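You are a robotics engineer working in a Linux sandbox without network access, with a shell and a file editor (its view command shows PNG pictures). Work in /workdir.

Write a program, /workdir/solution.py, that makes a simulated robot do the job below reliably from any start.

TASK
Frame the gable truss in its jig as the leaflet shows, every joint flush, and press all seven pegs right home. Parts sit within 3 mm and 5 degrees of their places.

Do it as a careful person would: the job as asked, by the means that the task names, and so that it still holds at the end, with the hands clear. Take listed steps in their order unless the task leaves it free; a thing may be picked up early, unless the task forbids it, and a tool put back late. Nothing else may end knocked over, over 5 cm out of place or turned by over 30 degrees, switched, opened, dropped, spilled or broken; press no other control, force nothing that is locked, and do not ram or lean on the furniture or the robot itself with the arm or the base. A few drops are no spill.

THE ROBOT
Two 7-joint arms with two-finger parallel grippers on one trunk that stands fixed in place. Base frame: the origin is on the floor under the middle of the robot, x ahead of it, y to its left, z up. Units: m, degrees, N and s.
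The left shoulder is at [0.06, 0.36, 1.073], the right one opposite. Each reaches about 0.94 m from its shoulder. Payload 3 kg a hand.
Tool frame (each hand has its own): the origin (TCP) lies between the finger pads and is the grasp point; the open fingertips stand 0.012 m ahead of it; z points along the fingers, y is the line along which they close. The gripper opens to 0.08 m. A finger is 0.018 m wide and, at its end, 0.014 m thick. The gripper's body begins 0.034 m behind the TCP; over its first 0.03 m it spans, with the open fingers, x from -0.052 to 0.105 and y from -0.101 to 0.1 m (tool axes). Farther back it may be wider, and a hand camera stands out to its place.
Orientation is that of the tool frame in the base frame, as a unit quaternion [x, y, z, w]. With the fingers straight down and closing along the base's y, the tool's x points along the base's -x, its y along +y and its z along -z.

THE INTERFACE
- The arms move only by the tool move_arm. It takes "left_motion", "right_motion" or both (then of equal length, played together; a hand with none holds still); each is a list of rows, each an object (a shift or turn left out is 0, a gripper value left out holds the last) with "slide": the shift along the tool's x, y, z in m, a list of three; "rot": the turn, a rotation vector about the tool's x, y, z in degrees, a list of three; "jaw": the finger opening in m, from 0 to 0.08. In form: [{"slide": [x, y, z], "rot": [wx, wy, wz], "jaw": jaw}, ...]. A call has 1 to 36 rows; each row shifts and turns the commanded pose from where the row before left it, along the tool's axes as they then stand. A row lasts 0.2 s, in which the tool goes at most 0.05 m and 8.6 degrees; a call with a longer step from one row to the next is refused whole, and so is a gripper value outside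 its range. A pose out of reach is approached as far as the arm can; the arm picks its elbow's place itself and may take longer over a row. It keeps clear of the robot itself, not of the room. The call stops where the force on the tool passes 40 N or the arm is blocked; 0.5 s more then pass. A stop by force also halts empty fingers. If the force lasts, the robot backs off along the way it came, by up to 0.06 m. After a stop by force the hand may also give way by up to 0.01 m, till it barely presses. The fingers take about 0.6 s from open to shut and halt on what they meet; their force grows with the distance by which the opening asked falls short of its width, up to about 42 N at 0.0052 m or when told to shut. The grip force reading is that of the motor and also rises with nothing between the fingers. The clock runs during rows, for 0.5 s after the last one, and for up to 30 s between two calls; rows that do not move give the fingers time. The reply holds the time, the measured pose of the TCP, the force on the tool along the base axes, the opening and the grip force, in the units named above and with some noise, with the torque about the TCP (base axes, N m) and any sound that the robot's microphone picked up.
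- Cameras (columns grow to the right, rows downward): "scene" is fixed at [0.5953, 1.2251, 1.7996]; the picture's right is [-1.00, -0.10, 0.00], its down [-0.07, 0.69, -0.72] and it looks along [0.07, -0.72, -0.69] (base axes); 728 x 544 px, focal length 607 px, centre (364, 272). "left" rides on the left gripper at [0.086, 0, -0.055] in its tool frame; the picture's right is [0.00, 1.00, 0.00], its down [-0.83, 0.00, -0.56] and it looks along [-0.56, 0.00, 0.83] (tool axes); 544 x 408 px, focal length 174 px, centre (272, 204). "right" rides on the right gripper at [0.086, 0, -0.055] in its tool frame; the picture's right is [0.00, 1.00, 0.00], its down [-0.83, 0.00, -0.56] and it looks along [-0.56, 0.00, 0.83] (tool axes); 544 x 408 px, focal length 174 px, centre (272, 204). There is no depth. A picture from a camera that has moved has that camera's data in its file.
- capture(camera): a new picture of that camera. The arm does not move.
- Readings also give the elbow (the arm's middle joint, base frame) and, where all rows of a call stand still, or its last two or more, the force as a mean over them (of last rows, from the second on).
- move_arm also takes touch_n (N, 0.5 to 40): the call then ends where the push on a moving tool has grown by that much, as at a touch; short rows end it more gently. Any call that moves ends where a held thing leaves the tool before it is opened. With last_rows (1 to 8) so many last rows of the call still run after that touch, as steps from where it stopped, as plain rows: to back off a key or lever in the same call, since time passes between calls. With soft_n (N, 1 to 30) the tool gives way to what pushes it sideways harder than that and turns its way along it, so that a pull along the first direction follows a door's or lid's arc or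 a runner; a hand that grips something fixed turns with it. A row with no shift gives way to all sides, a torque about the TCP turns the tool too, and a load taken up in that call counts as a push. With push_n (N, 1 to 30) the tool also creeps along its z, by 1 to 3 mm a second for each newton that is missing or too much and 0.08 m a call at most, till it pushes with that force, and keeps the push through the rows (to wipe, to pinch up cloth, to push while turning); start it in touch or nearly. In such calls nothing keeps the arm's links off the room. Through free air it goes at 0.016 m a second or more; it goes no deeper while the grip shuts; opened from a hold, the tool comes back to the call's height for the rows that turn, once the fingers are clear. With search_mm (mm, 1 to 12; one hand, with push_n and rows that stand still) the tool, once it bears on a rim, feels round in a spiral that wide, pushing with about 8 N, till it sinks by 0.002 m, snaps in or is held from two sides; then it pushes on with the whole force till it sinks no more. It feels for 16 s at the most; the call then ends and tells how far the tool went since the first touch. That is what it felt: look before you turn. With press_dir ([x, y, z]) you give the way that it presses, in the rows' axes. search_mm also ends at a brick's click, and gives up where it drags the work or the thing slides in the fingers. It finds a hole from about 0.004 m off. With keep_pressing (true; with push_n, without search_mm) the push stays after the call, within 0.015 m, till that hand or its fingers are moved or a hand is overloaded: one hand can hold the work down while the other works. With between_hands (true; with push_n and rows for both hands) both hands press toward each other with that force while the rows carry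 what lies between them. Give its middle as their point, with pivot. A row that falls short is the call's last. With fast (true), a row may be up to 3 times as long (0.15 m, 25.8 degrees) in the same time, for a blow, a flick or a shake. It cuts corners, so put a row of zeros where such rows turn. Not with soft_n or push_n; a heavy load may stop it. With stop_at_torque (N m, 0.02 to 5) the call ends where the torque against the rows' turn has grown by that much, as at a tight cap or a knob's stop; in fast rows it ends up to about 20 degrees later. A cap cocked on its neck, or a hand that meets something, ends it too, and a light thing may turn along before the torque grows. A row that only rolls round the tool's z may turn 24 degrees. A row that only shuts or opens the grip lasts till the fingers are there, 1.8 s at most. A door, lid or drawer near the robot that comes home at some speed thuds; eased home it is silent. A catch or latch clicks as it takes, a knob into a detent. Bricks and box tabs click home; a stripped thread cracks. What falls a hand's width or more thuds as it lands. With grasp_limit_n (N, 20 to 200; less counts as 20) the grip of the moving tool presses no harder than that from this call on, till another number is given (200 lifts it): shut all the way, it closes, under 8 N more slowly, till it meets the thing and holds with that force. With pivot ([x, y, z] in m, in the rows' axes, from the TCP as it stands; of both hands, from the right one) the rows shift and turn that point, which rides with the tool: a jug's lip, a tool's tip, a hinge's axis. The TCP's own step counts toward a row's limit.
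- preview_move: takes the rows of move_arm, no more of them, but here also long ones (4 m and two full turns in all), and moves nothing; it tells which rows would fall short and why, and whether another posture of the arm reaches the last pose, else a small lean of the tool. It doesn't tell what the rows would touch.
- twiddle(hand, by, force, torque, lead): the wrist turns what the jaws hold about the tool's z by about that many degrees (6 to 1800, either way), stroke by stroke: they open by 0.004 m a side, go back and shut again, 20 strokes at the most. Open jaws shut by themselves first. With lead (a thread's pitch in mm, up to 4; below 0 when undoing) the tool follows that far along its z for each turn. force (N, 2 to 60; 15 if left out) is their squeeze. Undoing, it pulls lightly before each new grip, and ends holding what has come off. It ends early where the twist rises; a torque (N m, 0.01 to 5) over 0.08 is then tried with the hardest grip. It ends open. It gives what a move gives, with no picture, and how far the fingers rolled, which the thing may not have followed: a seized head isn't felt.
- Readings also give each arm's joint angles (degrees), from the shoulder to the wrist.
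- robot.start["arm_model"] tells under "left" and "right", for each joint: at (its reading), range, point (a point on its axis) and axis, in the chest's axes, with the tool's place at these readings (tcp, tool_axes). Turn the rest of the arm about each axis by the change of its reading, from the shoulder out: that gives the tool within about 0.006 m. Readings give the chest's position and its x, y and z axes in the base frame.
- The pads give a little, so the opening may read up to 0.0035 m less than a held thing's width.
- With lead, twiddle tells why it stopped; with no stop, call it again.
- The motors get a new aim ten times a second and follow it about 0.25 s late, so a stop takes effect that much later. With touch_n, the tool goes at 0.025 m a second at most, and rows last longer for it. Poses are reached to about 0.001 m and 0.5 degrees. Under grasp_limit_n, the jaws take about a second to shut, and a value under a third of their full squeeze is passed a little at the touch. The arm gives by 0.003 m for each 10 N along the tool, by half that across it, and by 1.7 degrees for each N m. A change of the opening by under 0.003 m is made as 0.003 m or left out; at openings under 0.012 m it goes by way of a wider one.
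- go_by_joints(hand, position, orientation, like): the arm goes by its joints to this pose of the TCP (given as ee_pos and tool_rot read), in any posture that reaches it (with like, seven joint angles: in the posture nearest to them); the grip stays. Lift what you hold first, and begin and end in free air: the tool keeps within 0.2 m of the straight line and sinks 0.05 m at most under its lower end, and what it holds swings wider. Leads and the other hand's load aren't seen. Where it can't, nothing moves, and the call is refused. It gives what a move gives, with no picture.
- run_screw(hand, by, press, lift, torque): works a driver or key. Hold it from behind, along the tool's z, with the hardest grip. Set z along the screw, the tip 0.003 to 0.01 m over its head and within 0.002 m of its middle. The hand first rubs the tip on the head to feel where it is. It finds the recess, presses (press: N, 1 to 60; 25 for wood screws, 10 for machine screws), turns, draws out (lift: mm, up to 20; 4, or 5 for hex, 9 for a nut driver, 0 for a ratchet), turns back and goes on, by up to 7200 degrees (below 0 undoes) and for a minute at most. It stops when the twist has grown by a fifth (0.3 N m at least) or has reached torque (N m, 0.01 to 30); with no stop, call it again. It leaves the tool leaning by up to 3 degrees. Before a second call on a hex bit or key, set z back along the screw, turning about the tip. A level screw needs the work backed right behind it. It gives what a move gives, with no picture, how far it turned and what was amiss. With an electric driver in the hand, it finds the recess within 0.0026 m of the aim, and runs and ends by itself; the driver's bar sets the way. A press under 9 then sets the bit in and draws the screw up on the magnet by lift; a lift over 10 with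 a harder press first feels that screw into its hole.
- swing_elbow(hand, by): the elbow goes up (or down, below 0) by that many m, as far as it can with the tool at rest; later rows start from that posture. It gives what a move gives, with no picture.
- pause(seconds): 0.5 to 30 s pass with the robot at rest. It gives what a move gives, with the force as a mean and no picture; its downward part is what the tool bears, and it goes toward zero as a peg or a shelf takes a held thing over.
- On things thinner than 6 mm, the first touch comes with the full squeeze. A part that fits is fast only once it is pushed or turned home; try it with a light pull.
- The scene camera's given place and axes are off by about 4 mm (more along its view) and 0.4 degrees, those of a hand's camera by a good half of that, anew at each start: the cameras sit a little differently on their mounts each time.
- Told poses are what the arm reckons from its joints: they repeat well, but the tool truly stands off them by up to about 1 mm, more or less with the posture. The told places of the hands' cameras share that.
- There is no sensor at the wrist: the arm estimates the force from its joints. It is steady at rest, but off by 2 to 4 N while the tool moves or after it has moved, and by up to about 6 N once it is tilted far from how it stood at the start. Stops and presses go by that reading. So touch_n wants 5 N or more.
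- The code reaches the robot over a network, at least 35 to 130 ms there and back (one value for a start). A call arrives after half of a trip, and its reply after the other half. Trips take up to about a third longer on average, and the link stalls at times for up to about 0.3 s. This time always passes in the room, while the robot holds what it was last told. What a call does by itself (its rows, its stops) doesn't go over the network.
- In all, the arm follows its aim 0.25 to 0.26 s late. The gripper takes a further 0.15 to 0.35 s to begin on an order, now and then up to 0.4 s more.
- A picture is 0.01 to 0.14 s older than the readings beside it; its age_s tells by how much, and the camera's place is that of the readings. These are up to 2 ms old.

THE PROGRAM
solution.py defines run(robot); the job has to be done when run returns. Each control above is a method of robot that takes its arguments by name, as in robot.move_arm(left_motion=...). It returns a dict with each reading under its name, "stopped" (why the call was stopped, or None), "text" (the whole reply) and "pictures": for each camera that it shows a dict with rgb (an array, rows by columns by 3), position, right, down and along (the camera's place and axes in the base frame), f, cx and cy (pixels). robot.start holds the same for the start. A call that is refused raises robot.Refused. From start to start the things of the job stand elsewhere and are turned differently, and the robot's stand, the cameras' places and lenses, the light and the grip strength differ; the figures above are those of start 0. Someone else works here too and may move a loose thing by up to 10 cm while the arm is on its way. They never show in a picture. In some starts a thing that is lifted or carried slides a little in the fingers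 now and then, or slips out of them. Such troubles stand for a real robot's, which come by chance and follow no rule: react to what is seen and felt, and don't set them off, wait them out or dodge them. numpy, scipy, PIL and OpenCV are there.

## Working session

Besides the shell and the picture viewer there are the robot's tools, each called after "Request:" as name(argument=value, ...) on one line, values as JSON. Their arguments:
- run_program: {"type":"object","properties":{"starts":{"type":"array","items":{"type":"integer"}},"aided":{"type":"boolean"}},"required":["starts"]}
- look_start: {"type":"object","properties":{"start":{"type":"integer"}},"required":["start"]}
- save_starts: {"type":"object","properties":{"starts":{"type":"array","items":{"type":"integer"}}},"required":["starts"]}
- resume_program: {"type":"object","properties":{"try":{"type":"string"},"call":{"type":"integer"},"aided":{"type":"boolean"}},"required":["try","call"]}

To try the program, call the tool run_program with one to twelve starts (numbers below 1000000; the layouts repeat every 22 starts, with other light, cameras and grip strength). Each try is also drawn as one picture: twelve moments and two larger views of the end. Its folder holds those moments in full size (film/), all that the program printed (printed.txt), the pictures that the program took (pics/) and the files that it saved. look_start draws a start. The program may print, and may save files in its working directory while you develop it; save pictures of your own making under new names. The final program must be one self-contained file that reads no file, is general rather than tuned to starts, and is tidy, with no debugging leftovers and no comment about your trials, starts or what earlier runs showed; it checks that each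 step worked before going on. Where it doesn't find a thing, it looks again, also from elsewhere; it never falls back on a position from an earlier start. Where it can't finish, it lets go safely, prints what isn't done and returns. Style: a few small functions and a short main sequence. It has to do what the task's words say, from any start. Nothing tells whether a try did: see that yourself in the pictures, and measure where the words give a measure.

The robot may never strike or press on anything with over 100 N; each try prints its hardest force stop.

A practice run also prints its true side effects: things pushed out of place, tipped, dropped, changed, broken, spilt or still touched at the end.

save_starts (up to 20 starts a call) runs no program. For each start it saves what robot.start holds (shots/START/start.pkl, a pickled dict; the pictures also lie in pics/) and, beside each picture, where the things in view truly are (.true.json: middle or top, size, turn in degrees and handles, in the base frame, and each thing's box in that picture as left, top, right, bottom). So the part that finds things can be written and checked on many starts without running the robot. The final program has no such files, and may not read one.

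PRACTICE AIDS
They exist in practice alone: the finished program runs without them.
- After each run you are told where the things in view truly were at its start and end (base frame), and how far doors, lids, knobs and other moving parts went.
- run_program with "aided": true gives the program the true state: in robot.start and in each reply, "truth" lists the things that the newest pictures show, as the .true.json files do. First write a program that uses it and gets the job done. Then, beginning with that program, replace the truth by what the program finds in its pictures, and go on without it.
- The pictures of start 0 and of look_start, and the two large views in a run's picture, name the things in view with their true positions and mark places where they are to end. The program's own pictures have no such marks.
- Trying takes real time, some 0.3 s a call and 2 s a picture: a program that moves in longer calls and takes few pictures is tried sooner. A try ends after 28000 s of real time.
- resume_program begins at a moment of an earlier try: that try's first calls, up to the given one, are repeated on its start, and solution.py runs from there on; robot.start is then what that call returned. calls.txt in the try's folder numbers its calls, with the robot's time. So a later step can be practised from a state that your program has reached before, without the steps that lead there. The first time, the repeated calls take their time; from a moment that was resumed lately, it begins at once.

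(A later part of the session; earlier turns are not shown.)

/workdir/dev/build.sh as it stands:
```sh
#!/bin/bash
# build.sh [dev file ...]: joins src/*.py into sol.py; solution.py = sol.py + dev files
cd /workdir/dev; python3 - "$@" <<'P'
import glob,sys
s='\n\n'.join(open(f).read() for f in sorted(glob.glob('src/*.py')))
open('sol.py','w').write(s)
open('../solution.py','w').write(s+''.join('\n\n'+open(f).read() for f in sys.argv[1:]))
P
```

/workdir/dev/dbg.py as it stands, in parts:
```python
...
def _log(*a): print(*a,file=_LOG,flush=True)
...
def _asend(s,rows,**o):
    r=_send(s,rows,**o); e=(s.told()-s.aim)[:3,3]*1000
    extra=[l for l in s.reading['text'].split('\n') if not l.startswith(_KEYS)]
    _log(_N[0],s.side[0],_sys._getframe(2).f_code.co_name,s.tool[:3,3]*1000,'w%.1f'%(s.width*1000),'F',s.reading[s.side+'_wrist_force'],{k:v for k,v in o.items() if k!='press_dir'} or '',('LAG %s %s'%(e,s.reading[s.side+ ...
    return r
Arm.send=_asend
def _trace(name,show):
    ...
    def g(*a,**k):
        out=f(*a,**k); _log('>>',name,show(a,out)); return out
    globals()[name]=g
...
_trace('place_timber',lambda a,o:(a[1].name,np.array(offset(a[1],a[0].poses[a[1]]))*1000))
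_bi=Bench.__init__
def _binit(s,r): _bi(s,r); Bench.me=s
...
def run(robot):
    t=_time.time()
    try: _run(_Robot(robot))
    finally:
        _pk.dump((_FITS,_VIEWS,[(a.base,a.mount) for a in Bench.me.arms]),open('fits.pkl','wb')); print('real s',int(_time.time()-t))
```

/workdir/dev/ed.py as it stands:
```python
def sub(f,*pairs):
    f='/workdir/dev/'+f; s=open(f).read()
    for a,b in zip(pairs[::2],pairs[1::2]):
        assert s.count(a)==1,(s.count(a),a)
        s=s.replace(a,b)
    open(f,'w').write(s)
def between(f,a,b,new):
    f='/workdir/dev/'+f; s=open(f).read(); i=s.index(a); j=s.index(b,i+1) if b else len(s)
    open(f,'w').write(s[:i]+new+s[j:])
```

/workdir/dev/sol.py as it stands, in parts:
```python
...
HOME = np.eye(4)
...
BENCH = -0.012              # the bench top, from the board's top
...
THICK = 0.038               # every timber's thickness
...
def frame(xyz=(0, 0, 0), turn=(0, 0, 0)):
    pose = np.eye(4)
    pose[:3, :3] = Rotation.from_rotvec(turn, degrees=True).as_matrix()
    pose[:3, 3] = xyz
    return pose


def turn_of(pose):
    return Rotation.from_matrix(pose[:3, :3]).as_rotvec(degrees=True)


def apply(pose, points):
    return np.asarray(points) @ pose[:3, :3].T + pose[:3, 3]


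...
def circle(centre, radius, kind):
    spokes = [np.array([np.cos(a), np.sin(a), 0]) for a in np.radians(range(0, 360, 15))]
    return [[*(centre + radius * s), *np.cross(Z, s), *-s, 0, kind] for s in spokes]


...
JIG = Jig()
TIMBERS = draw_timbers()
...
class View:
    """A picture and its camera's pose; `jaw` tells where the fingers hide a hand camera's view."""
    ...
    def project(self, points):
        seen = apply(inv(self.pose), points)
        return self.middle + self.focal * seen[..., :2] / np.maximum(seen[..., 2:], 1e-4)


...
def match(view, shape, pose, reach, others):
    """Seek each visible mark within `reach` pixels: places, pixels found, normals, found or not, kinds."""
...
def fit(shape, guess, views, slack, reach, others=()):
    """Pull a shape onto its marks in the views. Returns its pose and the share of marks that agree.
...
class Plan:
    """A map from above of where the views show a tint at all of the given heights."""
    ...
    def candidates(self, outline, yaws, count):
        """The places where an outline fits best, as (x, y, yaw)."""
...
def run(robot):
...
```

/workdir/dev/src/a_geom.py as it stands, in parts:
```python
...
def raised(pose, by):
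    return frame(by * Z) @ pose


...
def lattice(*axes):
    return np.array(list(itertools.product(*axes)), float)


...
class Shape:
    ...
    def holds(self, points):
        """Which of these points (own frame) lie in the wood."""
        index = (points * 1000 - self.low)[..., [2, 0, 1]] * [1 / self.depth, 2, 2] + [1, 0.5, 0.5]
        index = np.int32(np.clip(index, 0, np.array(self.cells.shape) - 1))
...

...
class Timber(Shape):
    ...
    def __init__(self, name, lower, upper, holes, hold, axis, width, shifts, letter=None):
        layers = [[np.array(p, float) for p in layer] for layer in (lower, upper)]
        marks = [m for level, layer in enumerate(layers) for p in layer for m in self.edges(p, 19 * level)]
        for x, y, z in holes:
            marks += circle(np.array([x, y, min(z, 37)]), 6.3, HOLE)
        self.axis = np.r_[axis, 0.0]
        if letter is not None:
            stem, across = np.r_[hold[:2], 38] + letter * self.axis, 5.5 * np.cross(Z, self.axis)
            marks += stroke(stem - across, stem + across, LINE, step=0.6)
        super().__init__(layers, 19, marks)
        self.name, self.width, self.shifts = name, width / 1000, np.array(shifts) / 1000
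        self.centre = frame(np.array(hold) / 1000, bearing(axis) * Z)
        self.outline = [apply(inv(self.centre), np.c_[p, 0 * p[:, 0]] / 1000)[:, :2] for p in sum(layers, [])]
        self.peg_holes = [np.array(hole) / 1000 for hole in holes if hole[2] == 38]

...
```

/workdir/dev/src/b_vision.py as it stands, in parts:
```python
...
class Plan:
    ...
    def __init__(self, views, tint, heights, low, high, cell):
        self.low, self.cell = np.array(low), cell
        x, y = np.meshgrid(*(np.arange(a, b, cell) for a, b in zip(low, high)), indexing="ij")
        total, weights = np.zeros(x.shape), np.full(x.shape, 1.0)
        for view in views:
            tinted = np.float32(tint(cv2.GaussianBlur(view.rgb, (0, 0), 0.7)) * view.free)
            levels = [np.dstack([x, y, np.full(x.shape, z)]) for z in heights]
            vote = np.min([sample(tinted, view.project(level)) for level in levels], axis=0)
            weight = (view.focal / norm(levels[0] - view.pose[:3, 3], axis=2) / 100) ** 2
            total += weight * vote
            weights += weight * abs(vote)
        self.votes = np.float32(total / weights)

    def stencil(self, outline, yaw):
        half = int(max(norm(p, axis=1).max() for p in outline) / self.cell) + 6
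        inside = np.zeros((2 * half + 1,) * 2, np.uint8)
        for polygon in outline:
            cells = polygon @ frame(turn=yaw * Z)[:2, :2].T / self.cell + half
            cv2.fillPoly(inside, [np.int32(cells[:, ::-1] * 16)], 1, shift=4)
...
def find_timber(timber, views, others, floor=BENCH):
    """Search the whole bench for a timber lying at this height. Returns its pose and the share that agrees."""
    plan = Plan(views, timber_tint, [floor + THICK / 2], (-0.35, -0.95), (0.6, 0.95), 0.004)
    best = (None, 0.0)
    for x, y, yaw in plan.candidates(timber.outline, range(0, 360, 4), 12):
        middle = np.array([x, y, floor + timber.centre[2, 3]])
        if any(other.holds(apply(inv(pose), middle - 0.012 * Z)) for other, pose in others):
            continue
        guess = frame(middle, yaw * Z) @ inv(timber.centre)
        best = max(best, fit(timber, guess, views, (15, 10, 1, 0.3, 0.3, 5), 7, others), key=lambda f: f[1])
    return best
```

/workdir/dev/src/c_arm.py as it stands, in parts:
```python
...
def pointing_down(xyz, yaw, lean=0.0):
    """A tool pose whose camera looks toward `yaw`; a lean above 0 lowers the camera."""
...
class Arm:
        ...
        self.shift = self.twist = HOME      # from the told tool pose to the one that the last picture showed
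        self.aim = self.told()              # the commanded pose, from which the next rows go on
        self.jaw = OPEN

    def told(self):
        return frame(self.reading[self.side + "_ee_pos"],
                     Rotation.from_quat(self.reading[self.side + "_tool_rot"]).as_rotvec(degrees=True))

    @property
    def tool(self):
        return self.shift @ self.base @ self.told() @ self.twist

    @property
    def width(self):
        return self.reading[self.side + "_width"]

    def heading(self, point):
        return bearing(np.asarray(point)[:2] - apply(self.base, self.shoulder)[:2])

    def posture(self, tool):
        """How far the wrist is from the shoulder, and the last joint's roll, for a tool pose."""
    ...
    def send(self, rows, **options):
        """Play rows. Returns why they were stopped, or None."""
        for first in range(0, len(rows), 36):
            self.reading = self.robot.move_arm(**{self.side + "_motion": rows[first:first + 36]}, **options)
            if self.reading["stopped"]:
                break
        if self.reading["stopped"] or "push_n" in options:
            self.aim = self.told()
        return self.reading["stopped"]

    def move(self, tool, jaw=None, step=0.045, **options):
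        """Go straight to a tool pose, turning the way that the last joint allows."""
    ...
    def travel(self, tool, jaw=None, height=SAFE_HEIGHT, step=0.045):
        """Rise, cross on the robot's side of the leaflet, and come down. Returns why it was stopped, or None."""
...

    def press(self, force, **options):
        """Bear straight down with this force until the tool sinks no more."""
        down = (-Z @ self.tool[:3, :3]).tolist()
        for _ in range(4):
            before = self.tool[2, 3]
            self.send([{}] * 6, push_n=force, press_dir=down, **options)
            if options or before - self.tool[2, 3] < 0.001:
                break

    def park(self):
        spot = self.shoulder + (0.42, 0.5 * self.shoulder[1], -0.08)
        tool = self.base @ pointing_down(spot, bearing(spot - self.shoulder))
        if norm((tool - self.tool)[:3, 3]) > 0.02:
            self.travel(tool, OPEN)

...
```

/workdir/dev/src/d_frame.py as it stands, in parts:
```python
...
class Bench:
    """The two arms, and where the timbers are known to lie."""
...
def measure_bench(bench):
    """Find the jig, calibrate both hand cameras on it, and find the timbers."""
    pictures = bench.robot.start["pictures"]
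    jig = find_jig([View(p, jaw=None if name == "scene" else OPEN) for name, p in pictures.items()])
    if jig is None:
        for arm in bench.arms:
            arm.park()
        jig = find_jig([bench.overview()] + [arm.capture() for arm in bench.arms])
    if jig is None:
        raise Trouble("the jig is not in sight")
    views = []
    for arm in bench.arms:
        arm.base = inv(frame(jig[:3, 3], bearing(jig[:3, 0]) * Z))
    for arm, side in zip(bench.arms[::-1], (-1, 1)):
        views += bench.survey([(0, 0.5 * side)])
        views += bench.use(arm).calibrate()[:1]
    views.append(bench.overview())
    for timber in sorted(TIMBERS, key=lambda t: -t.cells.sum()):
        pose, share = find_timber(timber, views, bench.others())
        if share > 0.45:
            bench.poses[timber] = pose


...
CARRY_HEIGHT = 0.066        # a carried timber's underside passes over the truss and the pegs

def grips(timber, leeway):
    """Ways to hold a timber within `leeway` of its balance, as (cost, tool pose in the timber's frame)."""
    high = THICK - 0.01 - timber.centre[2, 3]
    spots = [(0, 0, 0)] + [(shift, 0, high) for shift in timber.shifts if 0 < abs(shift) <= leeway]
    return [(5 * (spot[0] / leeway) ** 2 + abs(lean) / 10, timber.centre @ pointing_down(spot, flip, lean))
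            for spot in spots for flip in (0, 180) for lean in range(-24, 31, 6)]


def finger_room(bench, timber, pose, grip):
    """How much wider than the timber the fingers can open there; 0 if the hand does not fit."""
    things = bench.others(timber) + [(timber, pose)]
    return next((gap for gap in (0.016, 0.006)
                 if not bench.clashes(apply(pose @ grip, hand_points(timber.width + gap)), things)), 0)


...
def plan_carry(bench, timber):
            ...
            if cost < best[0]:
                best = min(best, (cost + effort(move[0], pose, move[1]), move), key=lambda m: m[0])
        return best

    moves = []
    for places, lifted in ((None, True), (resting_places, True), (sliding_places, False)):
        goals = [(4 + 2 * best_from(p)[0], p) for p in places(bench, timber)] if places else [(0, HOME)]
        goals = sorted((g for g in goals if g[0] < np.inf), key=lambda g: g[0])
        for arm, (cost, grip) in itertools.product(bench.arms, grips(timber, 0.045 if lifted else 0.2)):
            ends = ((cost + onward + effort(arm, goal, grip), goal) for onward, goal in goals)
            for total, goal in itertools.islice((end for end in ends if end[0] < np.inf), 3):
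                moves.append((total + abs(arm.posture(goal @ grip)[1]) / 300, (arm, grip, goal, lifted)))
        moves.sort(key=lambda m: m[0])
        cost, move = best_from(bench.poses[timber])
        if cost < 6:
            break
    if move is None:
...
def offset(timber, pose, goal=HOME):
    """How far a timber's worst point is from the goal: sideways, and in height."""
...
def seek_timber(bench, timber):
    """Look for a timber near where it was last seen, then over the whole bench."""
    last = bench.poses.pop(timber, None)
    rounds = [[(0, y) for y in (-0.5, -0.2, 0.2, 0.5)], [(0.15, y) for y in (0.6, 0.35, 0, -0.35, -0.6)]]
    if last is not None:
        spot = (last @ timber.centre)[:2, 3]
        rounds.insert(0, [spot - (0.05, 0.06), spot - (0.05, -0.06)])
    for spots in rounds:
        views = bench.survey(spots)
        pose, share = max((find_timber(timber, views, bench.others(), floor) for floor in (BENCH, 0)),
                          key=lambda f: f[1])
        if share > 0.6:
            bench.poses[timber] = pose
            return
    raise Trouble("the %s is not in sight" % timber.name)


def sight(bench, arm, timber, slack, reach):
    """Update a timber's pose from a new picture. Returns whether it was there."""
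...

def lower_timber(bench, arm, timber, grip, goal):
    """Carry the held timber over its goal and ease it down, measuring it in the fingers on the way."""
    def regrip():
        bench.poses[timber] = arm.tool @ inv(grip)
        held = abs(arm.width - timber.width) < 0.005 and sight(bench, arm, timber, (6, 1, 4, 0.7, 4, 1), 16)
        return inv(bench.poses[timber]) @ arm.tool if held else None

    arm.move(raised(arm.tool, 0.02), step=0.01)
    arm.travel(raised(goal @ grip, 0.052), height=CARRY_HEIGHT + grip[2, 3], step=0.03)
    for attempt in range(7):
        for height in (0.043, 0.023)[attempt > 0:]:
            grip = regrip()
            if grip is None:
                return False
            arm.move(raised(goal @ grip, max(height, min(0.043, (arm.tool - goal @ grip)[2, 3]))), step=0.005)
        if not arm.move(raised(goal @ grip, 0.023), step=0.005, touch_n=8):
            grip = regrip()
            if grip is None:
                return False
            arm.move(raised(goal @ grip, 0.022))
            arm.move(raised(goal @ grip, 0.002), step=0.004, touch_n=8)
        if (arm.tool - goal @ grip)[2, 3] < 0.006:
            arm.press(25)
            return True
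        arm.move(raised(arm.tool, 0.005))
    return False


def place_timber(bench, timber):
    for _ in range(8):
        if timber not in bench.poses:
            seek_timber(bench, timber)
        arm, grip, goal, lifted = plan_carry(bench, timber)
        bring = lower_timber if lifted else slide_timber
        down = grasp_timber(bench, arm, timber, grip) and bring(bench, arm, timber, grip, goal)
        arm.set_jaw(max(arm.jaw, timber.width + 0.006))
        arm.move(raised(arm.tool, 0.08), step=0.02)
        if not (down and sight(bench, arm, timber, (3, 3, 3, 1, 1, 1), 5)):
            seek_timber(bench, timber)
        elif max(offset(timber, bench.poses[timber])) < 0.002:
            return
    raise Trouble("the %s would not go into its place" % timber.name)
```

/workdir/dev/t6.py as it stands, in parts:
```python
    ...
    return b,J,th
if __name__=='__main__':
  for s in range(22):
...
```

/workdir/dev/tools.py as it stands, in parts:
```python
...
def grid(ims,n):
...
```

View /workdir/runs/008_start19/film.png

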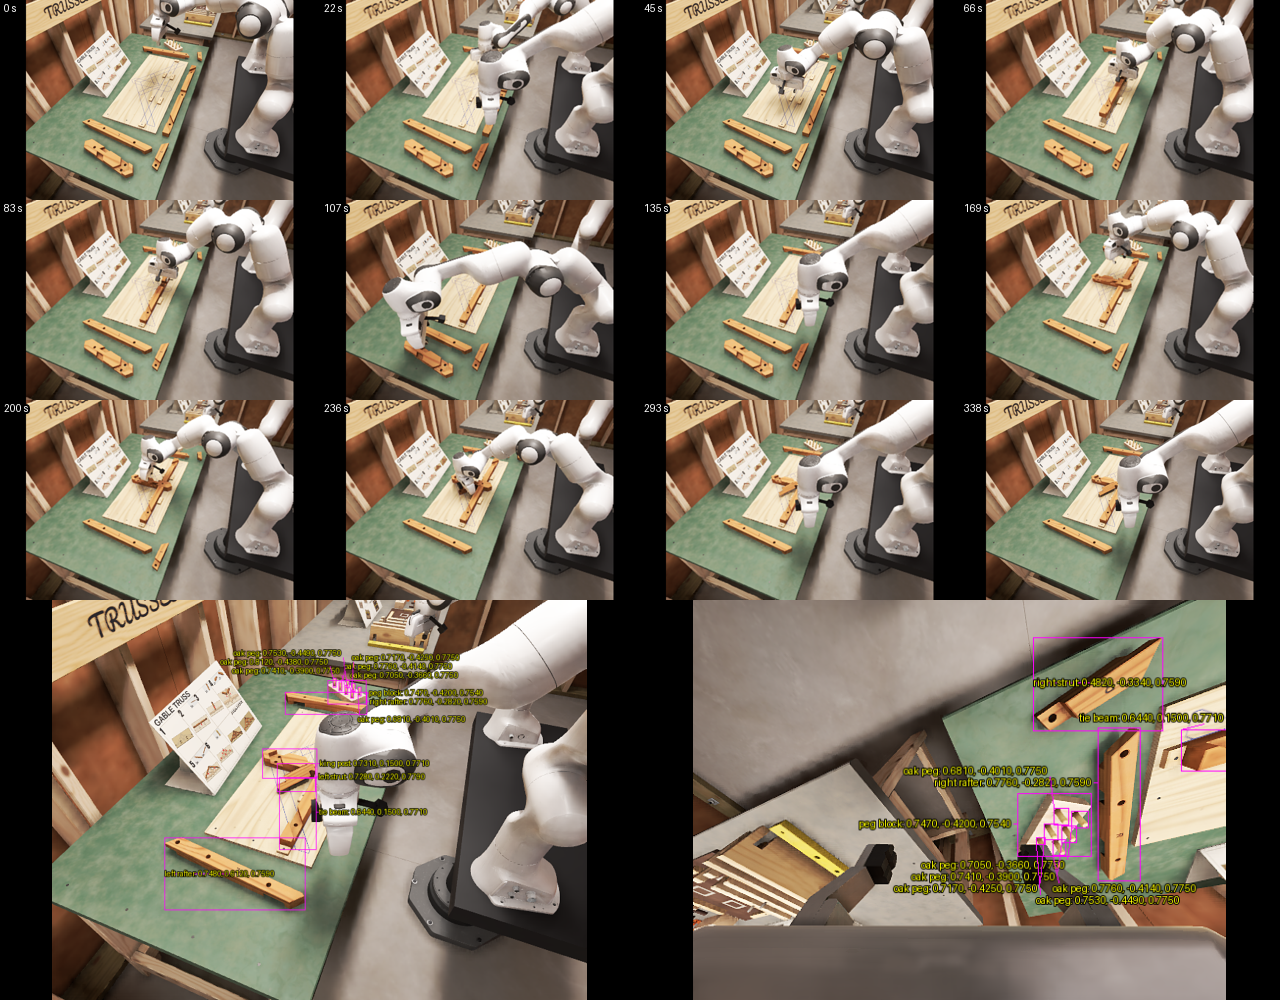

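```bash
cd /workdir/dev; cat > rp.py <<'E'
# replay helpers
import pickle,glob,cv2,numpy as np
from PIL import Image
import sol
from sol import *
from tools import grid
np.set_printoptions(precision=1,suppress=True,linewidth=180)
def shape(n): return {**{t.name:t for t in TIMBERS},'Jig':JIG,'Peg':getattr(sol,'PEG',None),'peg':getattr(sol,'PEG',None)}[n]
class Run:
    def __init__(s,name):
        s.dir=glob.glob('/workdir/runs/%03d_*'%name)[0]
        s.fits,s.views,s.arms=pickle.load(open(s.dir+'/fits.pkl','rb'))[:3]
        s.poses={}
        for f in s.fits:
            for i,p in f[2]:
                s.poses[i]=inv(f[6])@p if f[0]=='Jig' else p
    def view(s,i,pose=None):
        f=glob.glob(s.dir+'/pics/%03d_*.png'%i)[0]; pic,jaw=s.views[i]
        pic=dict(pic,rgb=np.array(Image.open(f).convert('RGB')))
        b,m=s.arms['right' in f] if 'scene' not in f else (s.arms[0][0],HOME)
        v=View(pic,b,m,jaw); v.id=i
        if pose is not None: v.pose=pose
        elif i in s.poses: v.pose=s.poses[i]
        return v
    def refit(s,k):
        n,g,vs,slack,reach,oth,p=s.fits[k]
        return shape(n),g,[s.view(i,q) for i,q in vs],slack,reach,[(shape(o),q) for o,q in oth],p
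def overlay(v,items,others=(),sc=2,reach=2,crop=True,m=25):
    im=cv2.resize(np.uint8(v.rgb[:,:,::-1]),None,fx=sc,fy=sc,interpolation=cv2.INTER_CUBIC); allp=[]
    for sh,pose in items:
        pts,pix,nrm,found,kinds=match(v,sh,pose,reach,others)
        if not len(pts): continue
        q=v.project(apply(pose,pts)); allp.append(q)
        for a,b,f in zip(q,pix,found):
            c=(0,255,0) if f and norm(a-b)<1.3 else (0,0,255) if not f else (255,0,255)
            cv2.circle(im,tuple(np.int32((a+.5)*sc)),1,c,-1)
    if crop and allp:
        q=np.vstack(allp); lo=np.maximum(0,np.int32((q.min(0)-m)*sc)); hi=np.int32((q.max(0)+m)*sc); im=im[lo[1]:hi[1],lo[0]:hi[0]].copy()
    cv2.putText(im,str(v.id),(3,14),0,.5,(255,255,255),2); cv2.putText(im,str(v.id),(3,14),0,.5,(0,0,0),1)
    return im
def showfits(run,ks,out='/tmp/o.png',sc=2,n=3,guess=False):
    ims=[]
    for k in ks:
        sh,g,vs,slack,reach,oth,p=run.refit(k); q,share=fit(sh,g,vs,slack,reach,oth)
        print(k,getattr(sh,'name',''),'%.2f'%share,(q@sh.centre-sh.centre)[:3,3]*1000,turn_of(q))
        ims+=[overlay(v,[(sh,g if guess else q)],oth,sc) for v in vs]
    cv2.imwrite(out,grid(ims,n))
if __name__=='__main__':
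    import sys
    showfits(Run(int(sys.argv[1])),[int(a) for a in sys.argv[2:]])
E
cat > t7.py <<'E'
from rp import *
r=Run(8); vs=[r.view(i) for i in (3,5,14,16,23)]
plan = Plan(vs, timber_tint, [BENCH + THICK / 2], (-0.35, -0.95), (0.6, 0.95), 0.004)
im=np.uint8((plan.votes[::-1,::-1]+1)*127); im=cv2.cvtColor(cv2.resize(im,None,fx=3,fy=3),cv2.COLOR_GRAY2BGR)
for t in TIMBERS:
    print(t.name)
    for x,y,yaw in plan.candidates(t.outline, range(0, 360, 4), 12):
        g=frame((x,y,BENCH+t.centre[2,3]),yaw*Z)@inv(t.centre)
        p,s=fit(t,g,vs,(15, 10, 1, 0.3, 0.3, 5),7)
        print('  ',round(x,3),round(y,3),yaw,'%.2f'%s,(p@t.centre)[:3,3]*1000)
cv2.imwrite('/tmp/o.png',np.vstack([cv2.resize(im,(1632,816)),grid([cv2.resize(np.uint8(v.rgb[:,:,::-1]),(544,408)) for v in vs],3)]))
E
python3 t7.py
```

```text
Traceback (most recent call last):
  File "/workdir/dev/t7.py", line 2, in <module>
    r=Run(8); vs=[r.view(i) for i in (3,5,14,16,23)]
                  ~~~~~~^^^
  File "/workdir/dev/rp.py", line 18, in view
    f=glob.glob(s.dir+'/pics/%03d_*.png'%i)[0]; pic,jaw=s.views[i]
      ~~~~~~~~~~~~~~~~~~~~~~~~~~~~~~~~~~~~~^^^
IndexError: list index out of range
```

View /tmp/o.png

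```text
The path /tmp/o.png does not exist. Please provide a valid path.
```

```bash
cd /workdir; ls runs/008_start19/pics | tr '\n' ' '; grep capture runs/008_start19/calls.txt | awk '{print $1}' | tr '\n' ' '; nproc; free -g; df -h /workdir | tail -1
```

```text
000_left.json 000_left.png 000_right.json 000_right.png 000_scene.json 000_scene.png 004_right.json 004_right.png 006_right.json 006_right.png 009_right.json 009_right.png 011_right.json 011_right.png 014_right.json 014_right.png 018_left.json 018_left.png 020_left.json 020_left.png 023_left.json 023_left.png 025_left.json 025_left.png 028_left.json 028_left.png 029_scene.json 029_scene.png 033_left.json 033_left.png 037_left.json 037_left.png 044_left.json 044_left.png 046_left.json 046_left.png 050_left.json 050_left.png 058_left.json 058_left.png 064_right.json 064_right.png 067_right.json 067_right.png 071_left.json 071_left.png 073_left.json 073_left.png 076_left.json 076_left.png 079_left.json 079_left.png 083_left.json 083_left.png 088_right.json 088_right.png 092_right.json 092_right.png 098_left.json 098_left.png 102_left.json 102_left.png 111_left.json 111_left.png 116_left.json 116_left.png 118_left.json 118_left.png 120_left.json 120_left.png 123_left.json 123_left.png 130_left.json 130_left.png 132_left.json 132_left.png 136_left.json 136_left.png 142_left.json 142_left.png 148_left.json 148_left.png 152_left.json 152_left.png 158_left.json 158_left.png 161_left.json 161_left.png 164_left.json 164_left.png 172_left.json 172_left.png 175_left.json 175_left.png 177_left.json 177_left.png 181_right.json 181_right.png 183_right.json 183_right.png 186_left.json 186_left.png 189_left.json 189_left.png 192_left.json 192_left.png 195_left.json 195_left.png 202_left.json 202_left.png 206_left.json 206_left.png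 208_left.json 208_left.png 212_right.json 212_right.png 214_right.json 214_right.png 217_left.json 217_left.png 220_left.json 220_left.png 222_left.json 222_left.png 225_left.json 225_left.png 228_left.json 228_left.png 233_right.json 233_right.png 237_right.json 237_right.png 3 5 7 9 11 14 16 18 20 22 23 26 29 35 37 40 47 51 53 56 58 60 63 66 70 74 79 82 89 93 95 97 100 106 108 111 117 122 125 131 133 136 143 146 148 151 153 156 158 161 164 170 174 176 179 181 184 186 188 191 194 198 202 2
               total        used        free      shared  buff/cache   available
Mem:               3           0           3           0           0           3
Swap:              0           0           0
/dev/vda        252G  1.7G   80G   3% /
```

```bash
cd /workdir/dev; python3 - <<'E'
from ed import *
sub('rp.py',"        s.poses={}\n","""        s.poses={}
        fs=sorted((f for f in glob.glob(s.dir+'/pics/*.png') if '/000_' not in f),key=lambda f:int(f.split('/')[-1].split('_')[0]))
        ids=sorted(i for i in s.views if i>0); s.files=dict(zip(ids[::-1],fs[::-1]))
""","f=glob.glob(s.dir+'/pics/%03d_*.png'%i)[0];","f=s.files[i];")
E
python3 t7.py
```

```text
tie beam
   -0.15 0.038 268 0.92 [-150.    27.4    4.2]
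   -0.15 0.038 88 0.95 [-150.    27.4    4.1]
   -0.154 0.222 92 0.05 [-149.2  204.2    5. ]
   -0.154 0.222 272 0.05 [-149.2  210.1    5. ]
   -0.15 0.01 92 0.95 [-150.    27.4    4.1]
   -0.15 0.01 272 0.92 [-150.    27.4    4.2]
   -0.154 -0.158 88 0.00 [-150.8 -157.2    4.4]
   -0.154 -0.218 88 0.05 [-151.  -207.3    3.7]
   -0.154 -0.158 268 0.00 [-150.7 -156.8    4.5]
   -0.154 -0.218 268 0.03 [-151.  -207.2    3.7]
   0.03 0.466 356 0.08 [ 38.7 468.    4.4]
   0.03 0.466 176 0.09 [ 38.4 468.    4.4]
king post
   -0.15 0.23 88 0.08 [-158.5  229.3   17.5]
   -0.15 0.214 268 0.07 [-158.6  209.9   17.5]
   -0.15 -0.182 272 0.09 [-149.9 -178.3   13.9]
   -0.15 -0.166 92 0.18 [-151.5 -157.    17.1]
   0.034 0.47 176 0.04 [ 34.  470.3  18.4]
   -0.15 -0.122 272 0.12 [-152.1 -116.    14. ]
   -0.15 -0.07 88 0.02 [-156.2  -73.8    9.1]
   0.05 0.47 356 0.08 [ 43.5 477.   17. ]
   -0.15 -0.106 92 0.14 [-152.7  -99.4   17.1]
   -0.15 -0.086 268 0.15 [-160.1  -90.2   17.2]
   0.062 -0.438 184 0.12 [  63.  -435.2   18.4]
   0.162 0.462 172 0.10 [155.5 466.1  16.8]
left strut
   -0.162 0.49 88 0.99 [-163.9  492.6   15.3]
   -0.162 -0.478 104 0.04 [-165.2 -471.    14.3]
   -0.166 0.478 268 0.00 [-164.7  477.7   15.3]
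   -0.162 -0.486 288 0.58 [-160.8 -483.3   15.7]
   -0.15 -0.254 92 0.21 [-148.4 -237.6   14.8]
   -0.15 -0.262 272 0.42 [-148.1 -265.9   15.3]
   -0.146 0.306 272 0.09 [-146.4  301.9   15. ]
   -0.15 0.314 92 0.10 [-147.2  312.    13.3]
   -0.046 0.47 172 0.03 [-44.7 473.5  16.7]
   -0.01 -0.434 4 0.12 [  -1.8 -436.2   16.4]
   -0.146 0.07 272 0.43 [-147.8   74.3   15.2]
   -0.15 0.094 92 0.00 [-147.9   87.1   15.1]
right strut
   -0.158 -0.49 284 0.92 [-159.5 -490.1   14.6]
   -0.166 0.478 268 0.00 [-164.3  482.    15.6]
   -0.166 0.486 88 0.57 [-164.   492.5   15.3]
   -0.166 -0.478 104 0.12 [-167.7 -464.9   15.3]
   -0.15 -0.25 88 0.00 [-148.2 -245.6   15.3]
   -0.15 -0.262 268 0.37 [-148.2 -268.    15.9]
   -0.15 0.306 268 0.09 [-146.3  303.5   14.7]
   -0.15 0.314 88 0.01 [-146.7  314.8   14. ]
   -0.038 0.47 348 0.04 [-34.8 472.5  17.1]
   -0.146 0.078 88 0.32 [-148.5   68.2   12.5]
   -0.15 0.03 88 0.40 [-147.8   34.7   15.2]
   -0.15 -0.218 280 0.02 [-149.9 -220.9   16.4]
left rafter
   -0.15 -0.118 268 0.10 [-150.7 -115.    15.5]
   -0.15 0.17 88 0.13 [-149.5  170.6   16.3]
   -0.15 0.17 268 0.00 [-149.6  167.7   16.2]
   -0.15 -0.114 88 0.01 [-150.7 -111.6   15.4]
   -0.15 -0.018 268 0.21 [-150.6  -15.3   15.1]
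   -0.15 -0.026 88 0.09 [-150.4  -27.2   15.4]
   -0.15 0.114 268 0.13 [-150.   121.7   15.5]
   -0.15 0.07 268 0.11 [-150.    81.5   15.7]
   -0.15 0.07 88 0.11 [-150.    64.9   15.7]
   -0.15 0.102 92 0.00 [-149.8  102.7   15.9]
   -0.154 0.346 272 0.08 [-155.8  350.    14.7]
   -0.154 0.35 92 0.13 [-154.7  348.    16.3]
right rafter
   -0.15 0.17 268 0.00 [-149.6  156.5   15.8]
   -0.15 0.17 88 0.17 [-149.7  165.2   15.6]
   -0.15 -0.126 268 0.12 [-150.5 -124.7   15.6]
   -0.15 -0.122 88 0.05 [-150.6 -117.8   15.5]
   -0.15 0.074 268 0.05 [-149.9   87.2   15.7]
   -0.15 0.074 88 0.13 [-150.2   69.4   15. ]
   -0.15 0.042 88 0.19 [-150.2   35.9   15.5]
   -0.15 -0.002 88 0.00 [-150.4   -1.5   15.3]
   -0.15 0.042 268 0.00 [-150.    48.8   15.7]
   -0.15 -0.03 268 0.16 [-150.4  -22.6   15.3]
   -0.15 0.002 268 0.08 [-150.2   13.4   15.6]
   -0.15 -0.03 88 0.12 [-150.5  -31.9   15.3]
```

View /tmp/o.png

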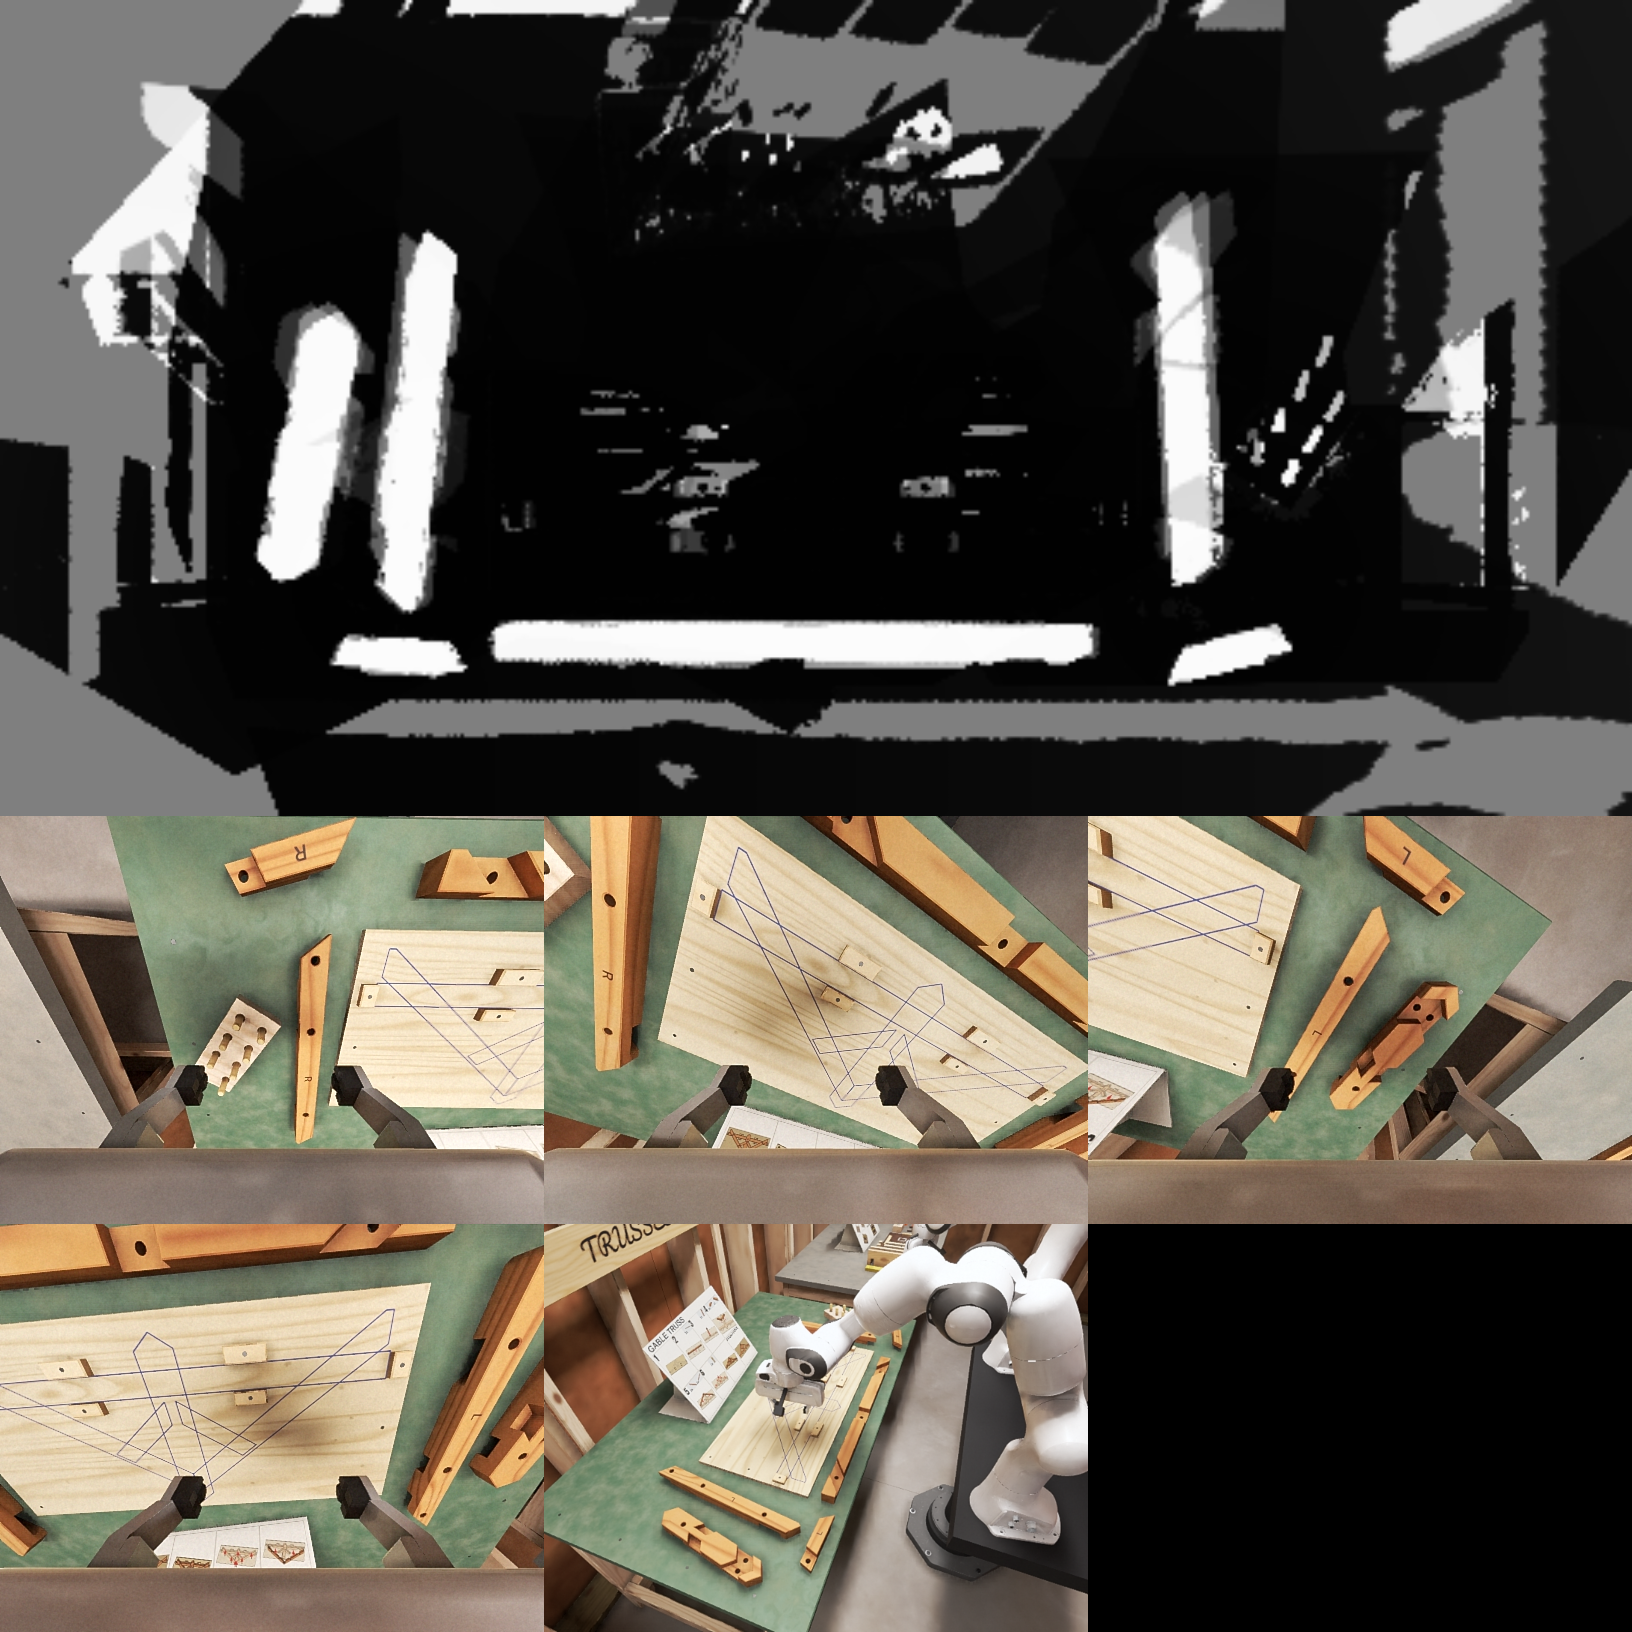

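```bash
cd /workdir/dev; python3 - <<'E'
from ed import *
sub('src/b_vision.py',
"""        self.votes = np.float32(total / weights)
""","""        self.votes = np.float32(total / weights)

    def blank(self, things):
        for thing, pose in things:
            cells = (apply(pose, thing.table[:, :3] / 1000)[:, :2] - self.low) / self.cell
            cv2.fillConvexPoly(self.votes, cv2.convexHull(np.int32(cells[:, ::-1].round())), 0)
""",
"""    plan = Plan(views, timber_tint, [floor + THICK / 2], (-0.35, -0.95), (0.6, 0.95), 0.004)
""","""    plan = Plan(views, timber_tint, [floor + 0.008, floor + 0.03], (-0.35, -0.95), (0.6, 0.95), 0.004)
    plan.blank(others)
""",
"""        middle = np.array([x, y, floor + timber.centre[2, 3]])
        if any(other.holds(apply(inv(pose), middle - 0.012 * Z)) for other, pose in others):
            continue
        guess = frame(middle, yaw * Z) @ inv(timber.centre)
""","""        guess = frame((x, y, floor + timber.centre[2, 3]), yaw * Z) @ inv(timber.centre)
""")
sub('src/d_frame.py',"key=lambda t: -t.cells.sum()","key=lambda t: -norm(t.high - t.low)")
E
./build.sh dbg.py; cat > t7.py <<'E'
from rp import *
import time
r=Run(8)
for ids in [(3,5,14,16,23),(3,5,14,16),(3,14)]:
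  vs=[r.view(i) for i in ids]; oth=[]
  for t in sorted(TIMBERS, key=lambda t: -norm(t.high - t.low)):
    t0=time.time(); p,s=find_timber(t,vs,oth); print(t.name,'%.2f'%s,p is not None and (p@t.centre)[:3,3]*1000,round(time.time()-t0,1))
    if s>.45: oth.append((t,p))
E
python3 t7.py
```

```text
tie beam 0.95 [-150.    27.4    4.1] 2.9
left rafter 0.96 [103.8 461.6  16. ] 2.3
right rafter 0.70 [ 132.3 -431.8   16.5] 2.5
king post 0.96 [ 66.5 588.5  15.9] 2.6
left strut 1.00 [-151.1  283.6   16.1] 1.4
right strut 0.92 [-159.5 -490.1   14.6] 1.5
tie beam 0.94 [-150.2   27.6    3.4] 2.4
left rafter 0.96 [103.7 461.3  16.4] 2.0
right rafter 0.91 [ 132.2 -431.8   16.5] 2.1
king post 0.98 [ 66.5 588.3  16. ] 2.4
left strut 1.00 [-164.1  492.7   14.8] 1.3
right strut 1.00 [-159.5 -490.    13.9] 1.3
tie beam 0.50 [  17.  -436.5    2.4] 1.5
left rafter 1.00 [103.8 461.2  15.7] 1.3
right rafter 0.94 [ 131.2 -431.8   15.3] 1.3
king post 0.99 [ 66.7 588.6  15.1] 1.5
left strut 1.00 [-164.1  492.7   14.8] 1.2
right strut 1.00 [-159.4 -490.1   14.3] 0.9
```

```bash
cd /workdir/dev; python3 - <<'E'
from ed import *
sub('src/a_geom.py',
"""        self.peg_holes = [""","""        grid = lattice(*map(np.arange, self.low, self.high, (8, 8, 19))) / 1000 + 0.009 * Z
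        self.core = grid[self.holds(grid)]
        self.peg_holes = [""")
between('src/b_vision.py',"        best = max(best, fit(timber",None,'''        pose, share = fit(timber, guess, views, (15, 10, 1, 0.3, 0.3, 5), 7, others)
        overlap = sum(other.holds(apply(inv(where) @ pose, timber.core)).mean() for other, where in others)
        if share > best[1] and overlap < 0.15:
            best = (pose, share)
    return best
''')
sub('src/c_arm.py',
"""        if self.reading["stopped"] or "push_n" in options:
            self.aim = self.told()
""","""        if self.reading["stopped"] or (norm((self.aim - self.told())[:3, 3]) > 0.003 and norm(self.force) < 6):
            self.aim = self.told()
""",
"""    def heading(self""","""    @property
    def force(self):
        return np.array(self.reading[self.side + "_wrist_force"])

    def heading(self""")
between('src/c_arm.py',"    def press(","    def park(",'')
sub('src/d_frame.py',"if share > 0.45:","if share > 0.6:")
between('src/d_frame.py',"def grips(","def finger_room(",'''def grips(timber, lifted):
    """Ways to hold a timber, as (cost, tool pose in the timber's frame). To slide it, any hold will do."""
    leeway, cants = (0.045, [0]) if lifted else (0.2, [0, -8, 8])
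    high = THICK - 0.01 - timber.centre[2, 3]
    spots = [(0, 0, 0)] + [(shift, 0, high) for shift in timber.shifts if 0 < abs(shift) <= leeway]
    return [(5 * (spot[0] / leeway) ** 2 + abs(lean) / 10 + abs(cant),
             timber.centre @ pointing_down(spot, flip, lean) @ frame(turn=cant * X))
            for spot in spots for flip in (0, 180) for lean in range(-24, 31, 6) for cant in cants]


''')
sub('src/d_frame.py',"grips(timber, 0.045 if lifted else 0.2)","grips(timber, lifted)")
between('src/d_frame.py',"def lower_timber(","def place_timber(",'''def lower_timber(bench, arm, timber, grip, goal):
    """Carry the held timber over its goal and ease it down, measuring it in the fingers on the way."""
    arm.move(raised(arm.tool, 0.02), step=0.01)
    height = 0.05
    arm.travel(raised(goal @ grip, height), height=CARRY_HEIGHT + grip[2, 3], step=0.03)
    for _ in range(10):
        bench.poses[timber] = arm.tool @ inv(grip)
        if abs(arm.width - timber.width) > 0.005:
            return False
        sight(bench, arm, timber, (6, 1, 4, 0.7, 4, 1), 16)
        grip = inv(bench.poses[timber]) @ arm.tool
        far_off = max(offset(timber, bench.poses[timber], raised(goal, height))) > 0.006
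        arm.move(raised(goal @ grip, height), step=0.005)
        if far_off:
            continue
        if height > 0.03:
            if not arm.move(raised(goal @ grip, 0.023), step=0.005, touch_n=8):
                height = 0.023
                continue
        else:
            arm.move(raised(goal @ grip, -0.008), step=0.003, touch_n=12)
        bench.poses[timber] = arm.tool @ inv(grip)
        if (arm.tool - goal @ grip)[2, 3] < 0.004:
            return True
        arm.move(raised(goal @ grip, height), step=0.01)
    return False


''')
E
python3 - <<'E'
import sys; sys.path.insert(0,'/workdir/dev')
from ed import *
sub('dbg.py',"_bi=Bench.__init__","""_SNAP={}
def _snap(b):
    nm=lambda t:t.name
    _SNAP[_N[0]]=([{k:getattr(a,k) for k in ('base','mount','shift','twist','aim','jaw')} for a in b.arms],{nm(t):p for t,p in b.poses.items()})
_bi=Bench.__init__""",
"    return r\nArm.send=_asend","    _snap(Bench.me)\n    return r\nArm.send=_asend",
"out=f(*a,**k); _log('>>',name,show(a,out)); return out","out=f(*a,**k); _log('>>',name,show(a,out)); _snap(Bench.me); return out",
"for a in Bench.me.arms]),open","for a in Bench.me.arms],_SNAP),open",
"r or '',[x for x in extra if not (r and r in x)] or '')","(r or '').replace('the force on the tool ','').split(';')[0].split('(the')[0].replace('stopped in','STOP'),[x for x in extra if not (r and r in x) and 'stops so far' not in x] or '')")
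E
cat > mkres.py <<'E'
# mkres.py run call : writes res.py that restores the program's state at that call
import sys,pickle,glob,base64
d=glob.glob('/workdir/runs/%03d_*'%int(sys.argv[1]))[0]; n=int(sys.argv[2])
S=pickle.load(open(d+'/fits.pkl','rb'))[3]; k=max(i for i in S if i<=n); print(d,k)
open('res.py','w').write(f'''import base64 as _b64
_STATE=_pk.loads(_b64.b64decode({base64.b64encode(pickle.dumps(S[k]))!r}))
def measure_bench(bench):
    _N[0]={n}
    for a,d in zip(bench.arms,_STATE[0]): a.__dict__.update(d)
    if 'left_ee_pos' not in bench.robot.start:
        for a in bench.arms: a.send([{{}}])
    by={{t.name:t for t in TIMBERS+list(globals().get('PEGS',[]))}}
    bench.poses={{by[n]:p for n,p in _STATE[1].items() if n in by}}
''')
E
./build.sh dbg.py; python3 t6.py
```

```text
0 l+0/+0 l+0/+0 l+0/+0 r+0/+0> l+0/+6 l-15/+6 r+30/+0S> r-15/+0 6.9
1 l+0/+0 l+0/+12 l+0/+0 l+0/+0 l+0/+0 r+0/+0 0.2
2 l+0/+0 l-130/+30S> l+0/+12 l+0/+0 r+0/+0> l+0/+0 l-15/+12 r+0/+6 1.4
3 l+0/+0 l+114/+0S> l+0/+0 l+0/+0 l+0/+0> l+0/+0 l-15/+12 r-15/-6> l+0/+0 2.3
4 l+0/+0 l+0/+0 l+0/+0 r+0/+0> l+0/+0 l-15/+12 r+0/+0 0.4
5 l+0/+0 l+0/+6 l+0/+0 l+0/+0 l+0/+0 r+0/+12 0.2
6 l+0/+0 l+114/+0S> l+0/+0 l+0/+0 r+0/+0> l+0/+0 l+0/+0 r-15/+0 2.1
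7 l+0/+0 l+30/+12S> l+0/+0 l+0/+0 r+0/+0> l+0/+0 l-105/+0S> l+0/+0 r+0/+0 6.1
8 r+0/+0 l+0/+0 l+0/+0 l+0/+12 l+0/+0 r+0/+0 0.2
9 l+0/+0 l-130/+0S> l+0/+6 l+0/+0 l+0/+0 l+0/+12 r-15/+12 1.6
10 l+0/+0 l+0/+12 l+0/+0 r+0/+0> l+0/+0 l+0/+0 r+0/+0 0.4
11 l+0/+0 l+0/+0 l+0/+0 l+0/-6 l+0/+6 r+0/+6 0.2
12 l+0/+0 l-96/+12S> l+0/+6 l+0/+0 l+0/-6 l-90/+0S> l+0/+0 l+0/+12 6.3
13 l+0/+0 l+0/+12 l+0/+0 l+0/+12 l+0/+0 r+0/+6 0.1
14 l+0/+0 l+0/+0 l+0/+0 r+0/+0> l+0/+0 l-15/+0 r+0/+0 0.4
15 l-40/+0 l+0/-6 l+0/+0 r+0/+0> l+0/+0 l+0/+0 r+0/+6 0.4
16 l+0/+0 l-96/+0S> l+0/+0 l+0/+0 r+0/+0> l+0/+0 l+0/+0 r+0/+0 2.1
17 l+0/+0 l+15/+12 l+0/+0 l+0/+0> l+0/+0 l+0/+0 r+0/+6 0.4
18 l+0/+0 l-130/+12S> l+0/+30> l+0/+0 l+0/+0 l+0/+0> l+0/+0 l-90/+6S> l+0/+0 l+0/+6 4.5
19 l+0/+0 l+0/+0 l+0/+0 l+0/+12 l+0/+0 r+0/+0 0.2
20 l+0/+0 l+30/+12 l+0/+0 l+0/+0 l-15/+0 r-15/+12 0.2
21 l+0/+0 l-66/+0S> l+0/+0 l+0/+0 l+0/+0 l-105/+6S> l+0/+0 r+0/+6 5.6
```

Request:
run_program(starts=[19])

```text
start 19: the program ran to its end; ended at 345 s after 201 calls; force stops 1, the hardest at 46 N; side effects: none; picture: runs/009_start19/film.png
truly, at the start (base frame, m): tie beam middle [0.494, 0.178, 0.759], turned -90.0 degrees; king post middle [0.719, 0.737, 0.759], turned 169.0 degrees; left strut middle [0.479, 0.635, 0.759], turned -93.0 degrees; right strut middle [0.482, -0.334, 0.759], turned -76.0 degrees; left rafter middle [0.748, 0.612, 0.759], turned -6.0 degrees; right rafter middle [0.776, -0.282, 0.759], turned 3.0 degrees; oak peg middle [0.705, -0.366, 0.775], turned -124.0 degrees; oak peg middle [0.741, -0.39, 0.775], turned -124.0 degrees; oak peg middle [0.776, -0.414, 0.775], turned -124.0 degrees; oak peg middle [0.812, -0.438, 0.775], turned -124.0 degrees; oak peg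 middle [0.681, -0.401, 0.775], turned -124.0 degrees; oak peg middle [0.717, -0.425, 0.775], turned -124.0 degrees; oak peg middle [0.753, -0.449, 0.775], turned -124.0 degrees; peg block middle [0.747, -0.42, 0.754], turned -124.0 degrees
truly, at the end (base frame, m): tie beam middle [0.643, 0.149, 0.771], turned -90.0 degrees; king post middle [0.731, 0.15, 0.771], turned 0.0 degrees; left strut middle [0.729, 0.209, 0.771], turned -127.0 degrees; right strut middle [0.728, 0.091, 0.771], turned -54.0 degrees; left rafter middle [0.716, 0.313, 0.771], turned -53.0 degrees; right rafter middle [0.715, -0.015, 0.771], turned -127.0 degrees; oak peg middle [0.705, -0.366, 0.775], turned -124.0 degrees; oak peg middle [0.741, -0.39, 0.775], turned -124.0 degrees; oak peg middle [0.776, -0.414, 0.775], turned -124.0 degrees; oak peg middle [0.812, -0.438, 0.775], turned -124.0 degrees; oak peg middle [0.681, -0.401, 0.775], turned -124.0 degrees; oak peg middle [0.717, -0.425, 0.775], turned -124.0 degrees; oak peg middle [0.753, -0.449, 0.775], turned -124.0 degrees; peg block middle [0.747, -0.42, 0.754], turned -124.0 degrees
real s 336
```

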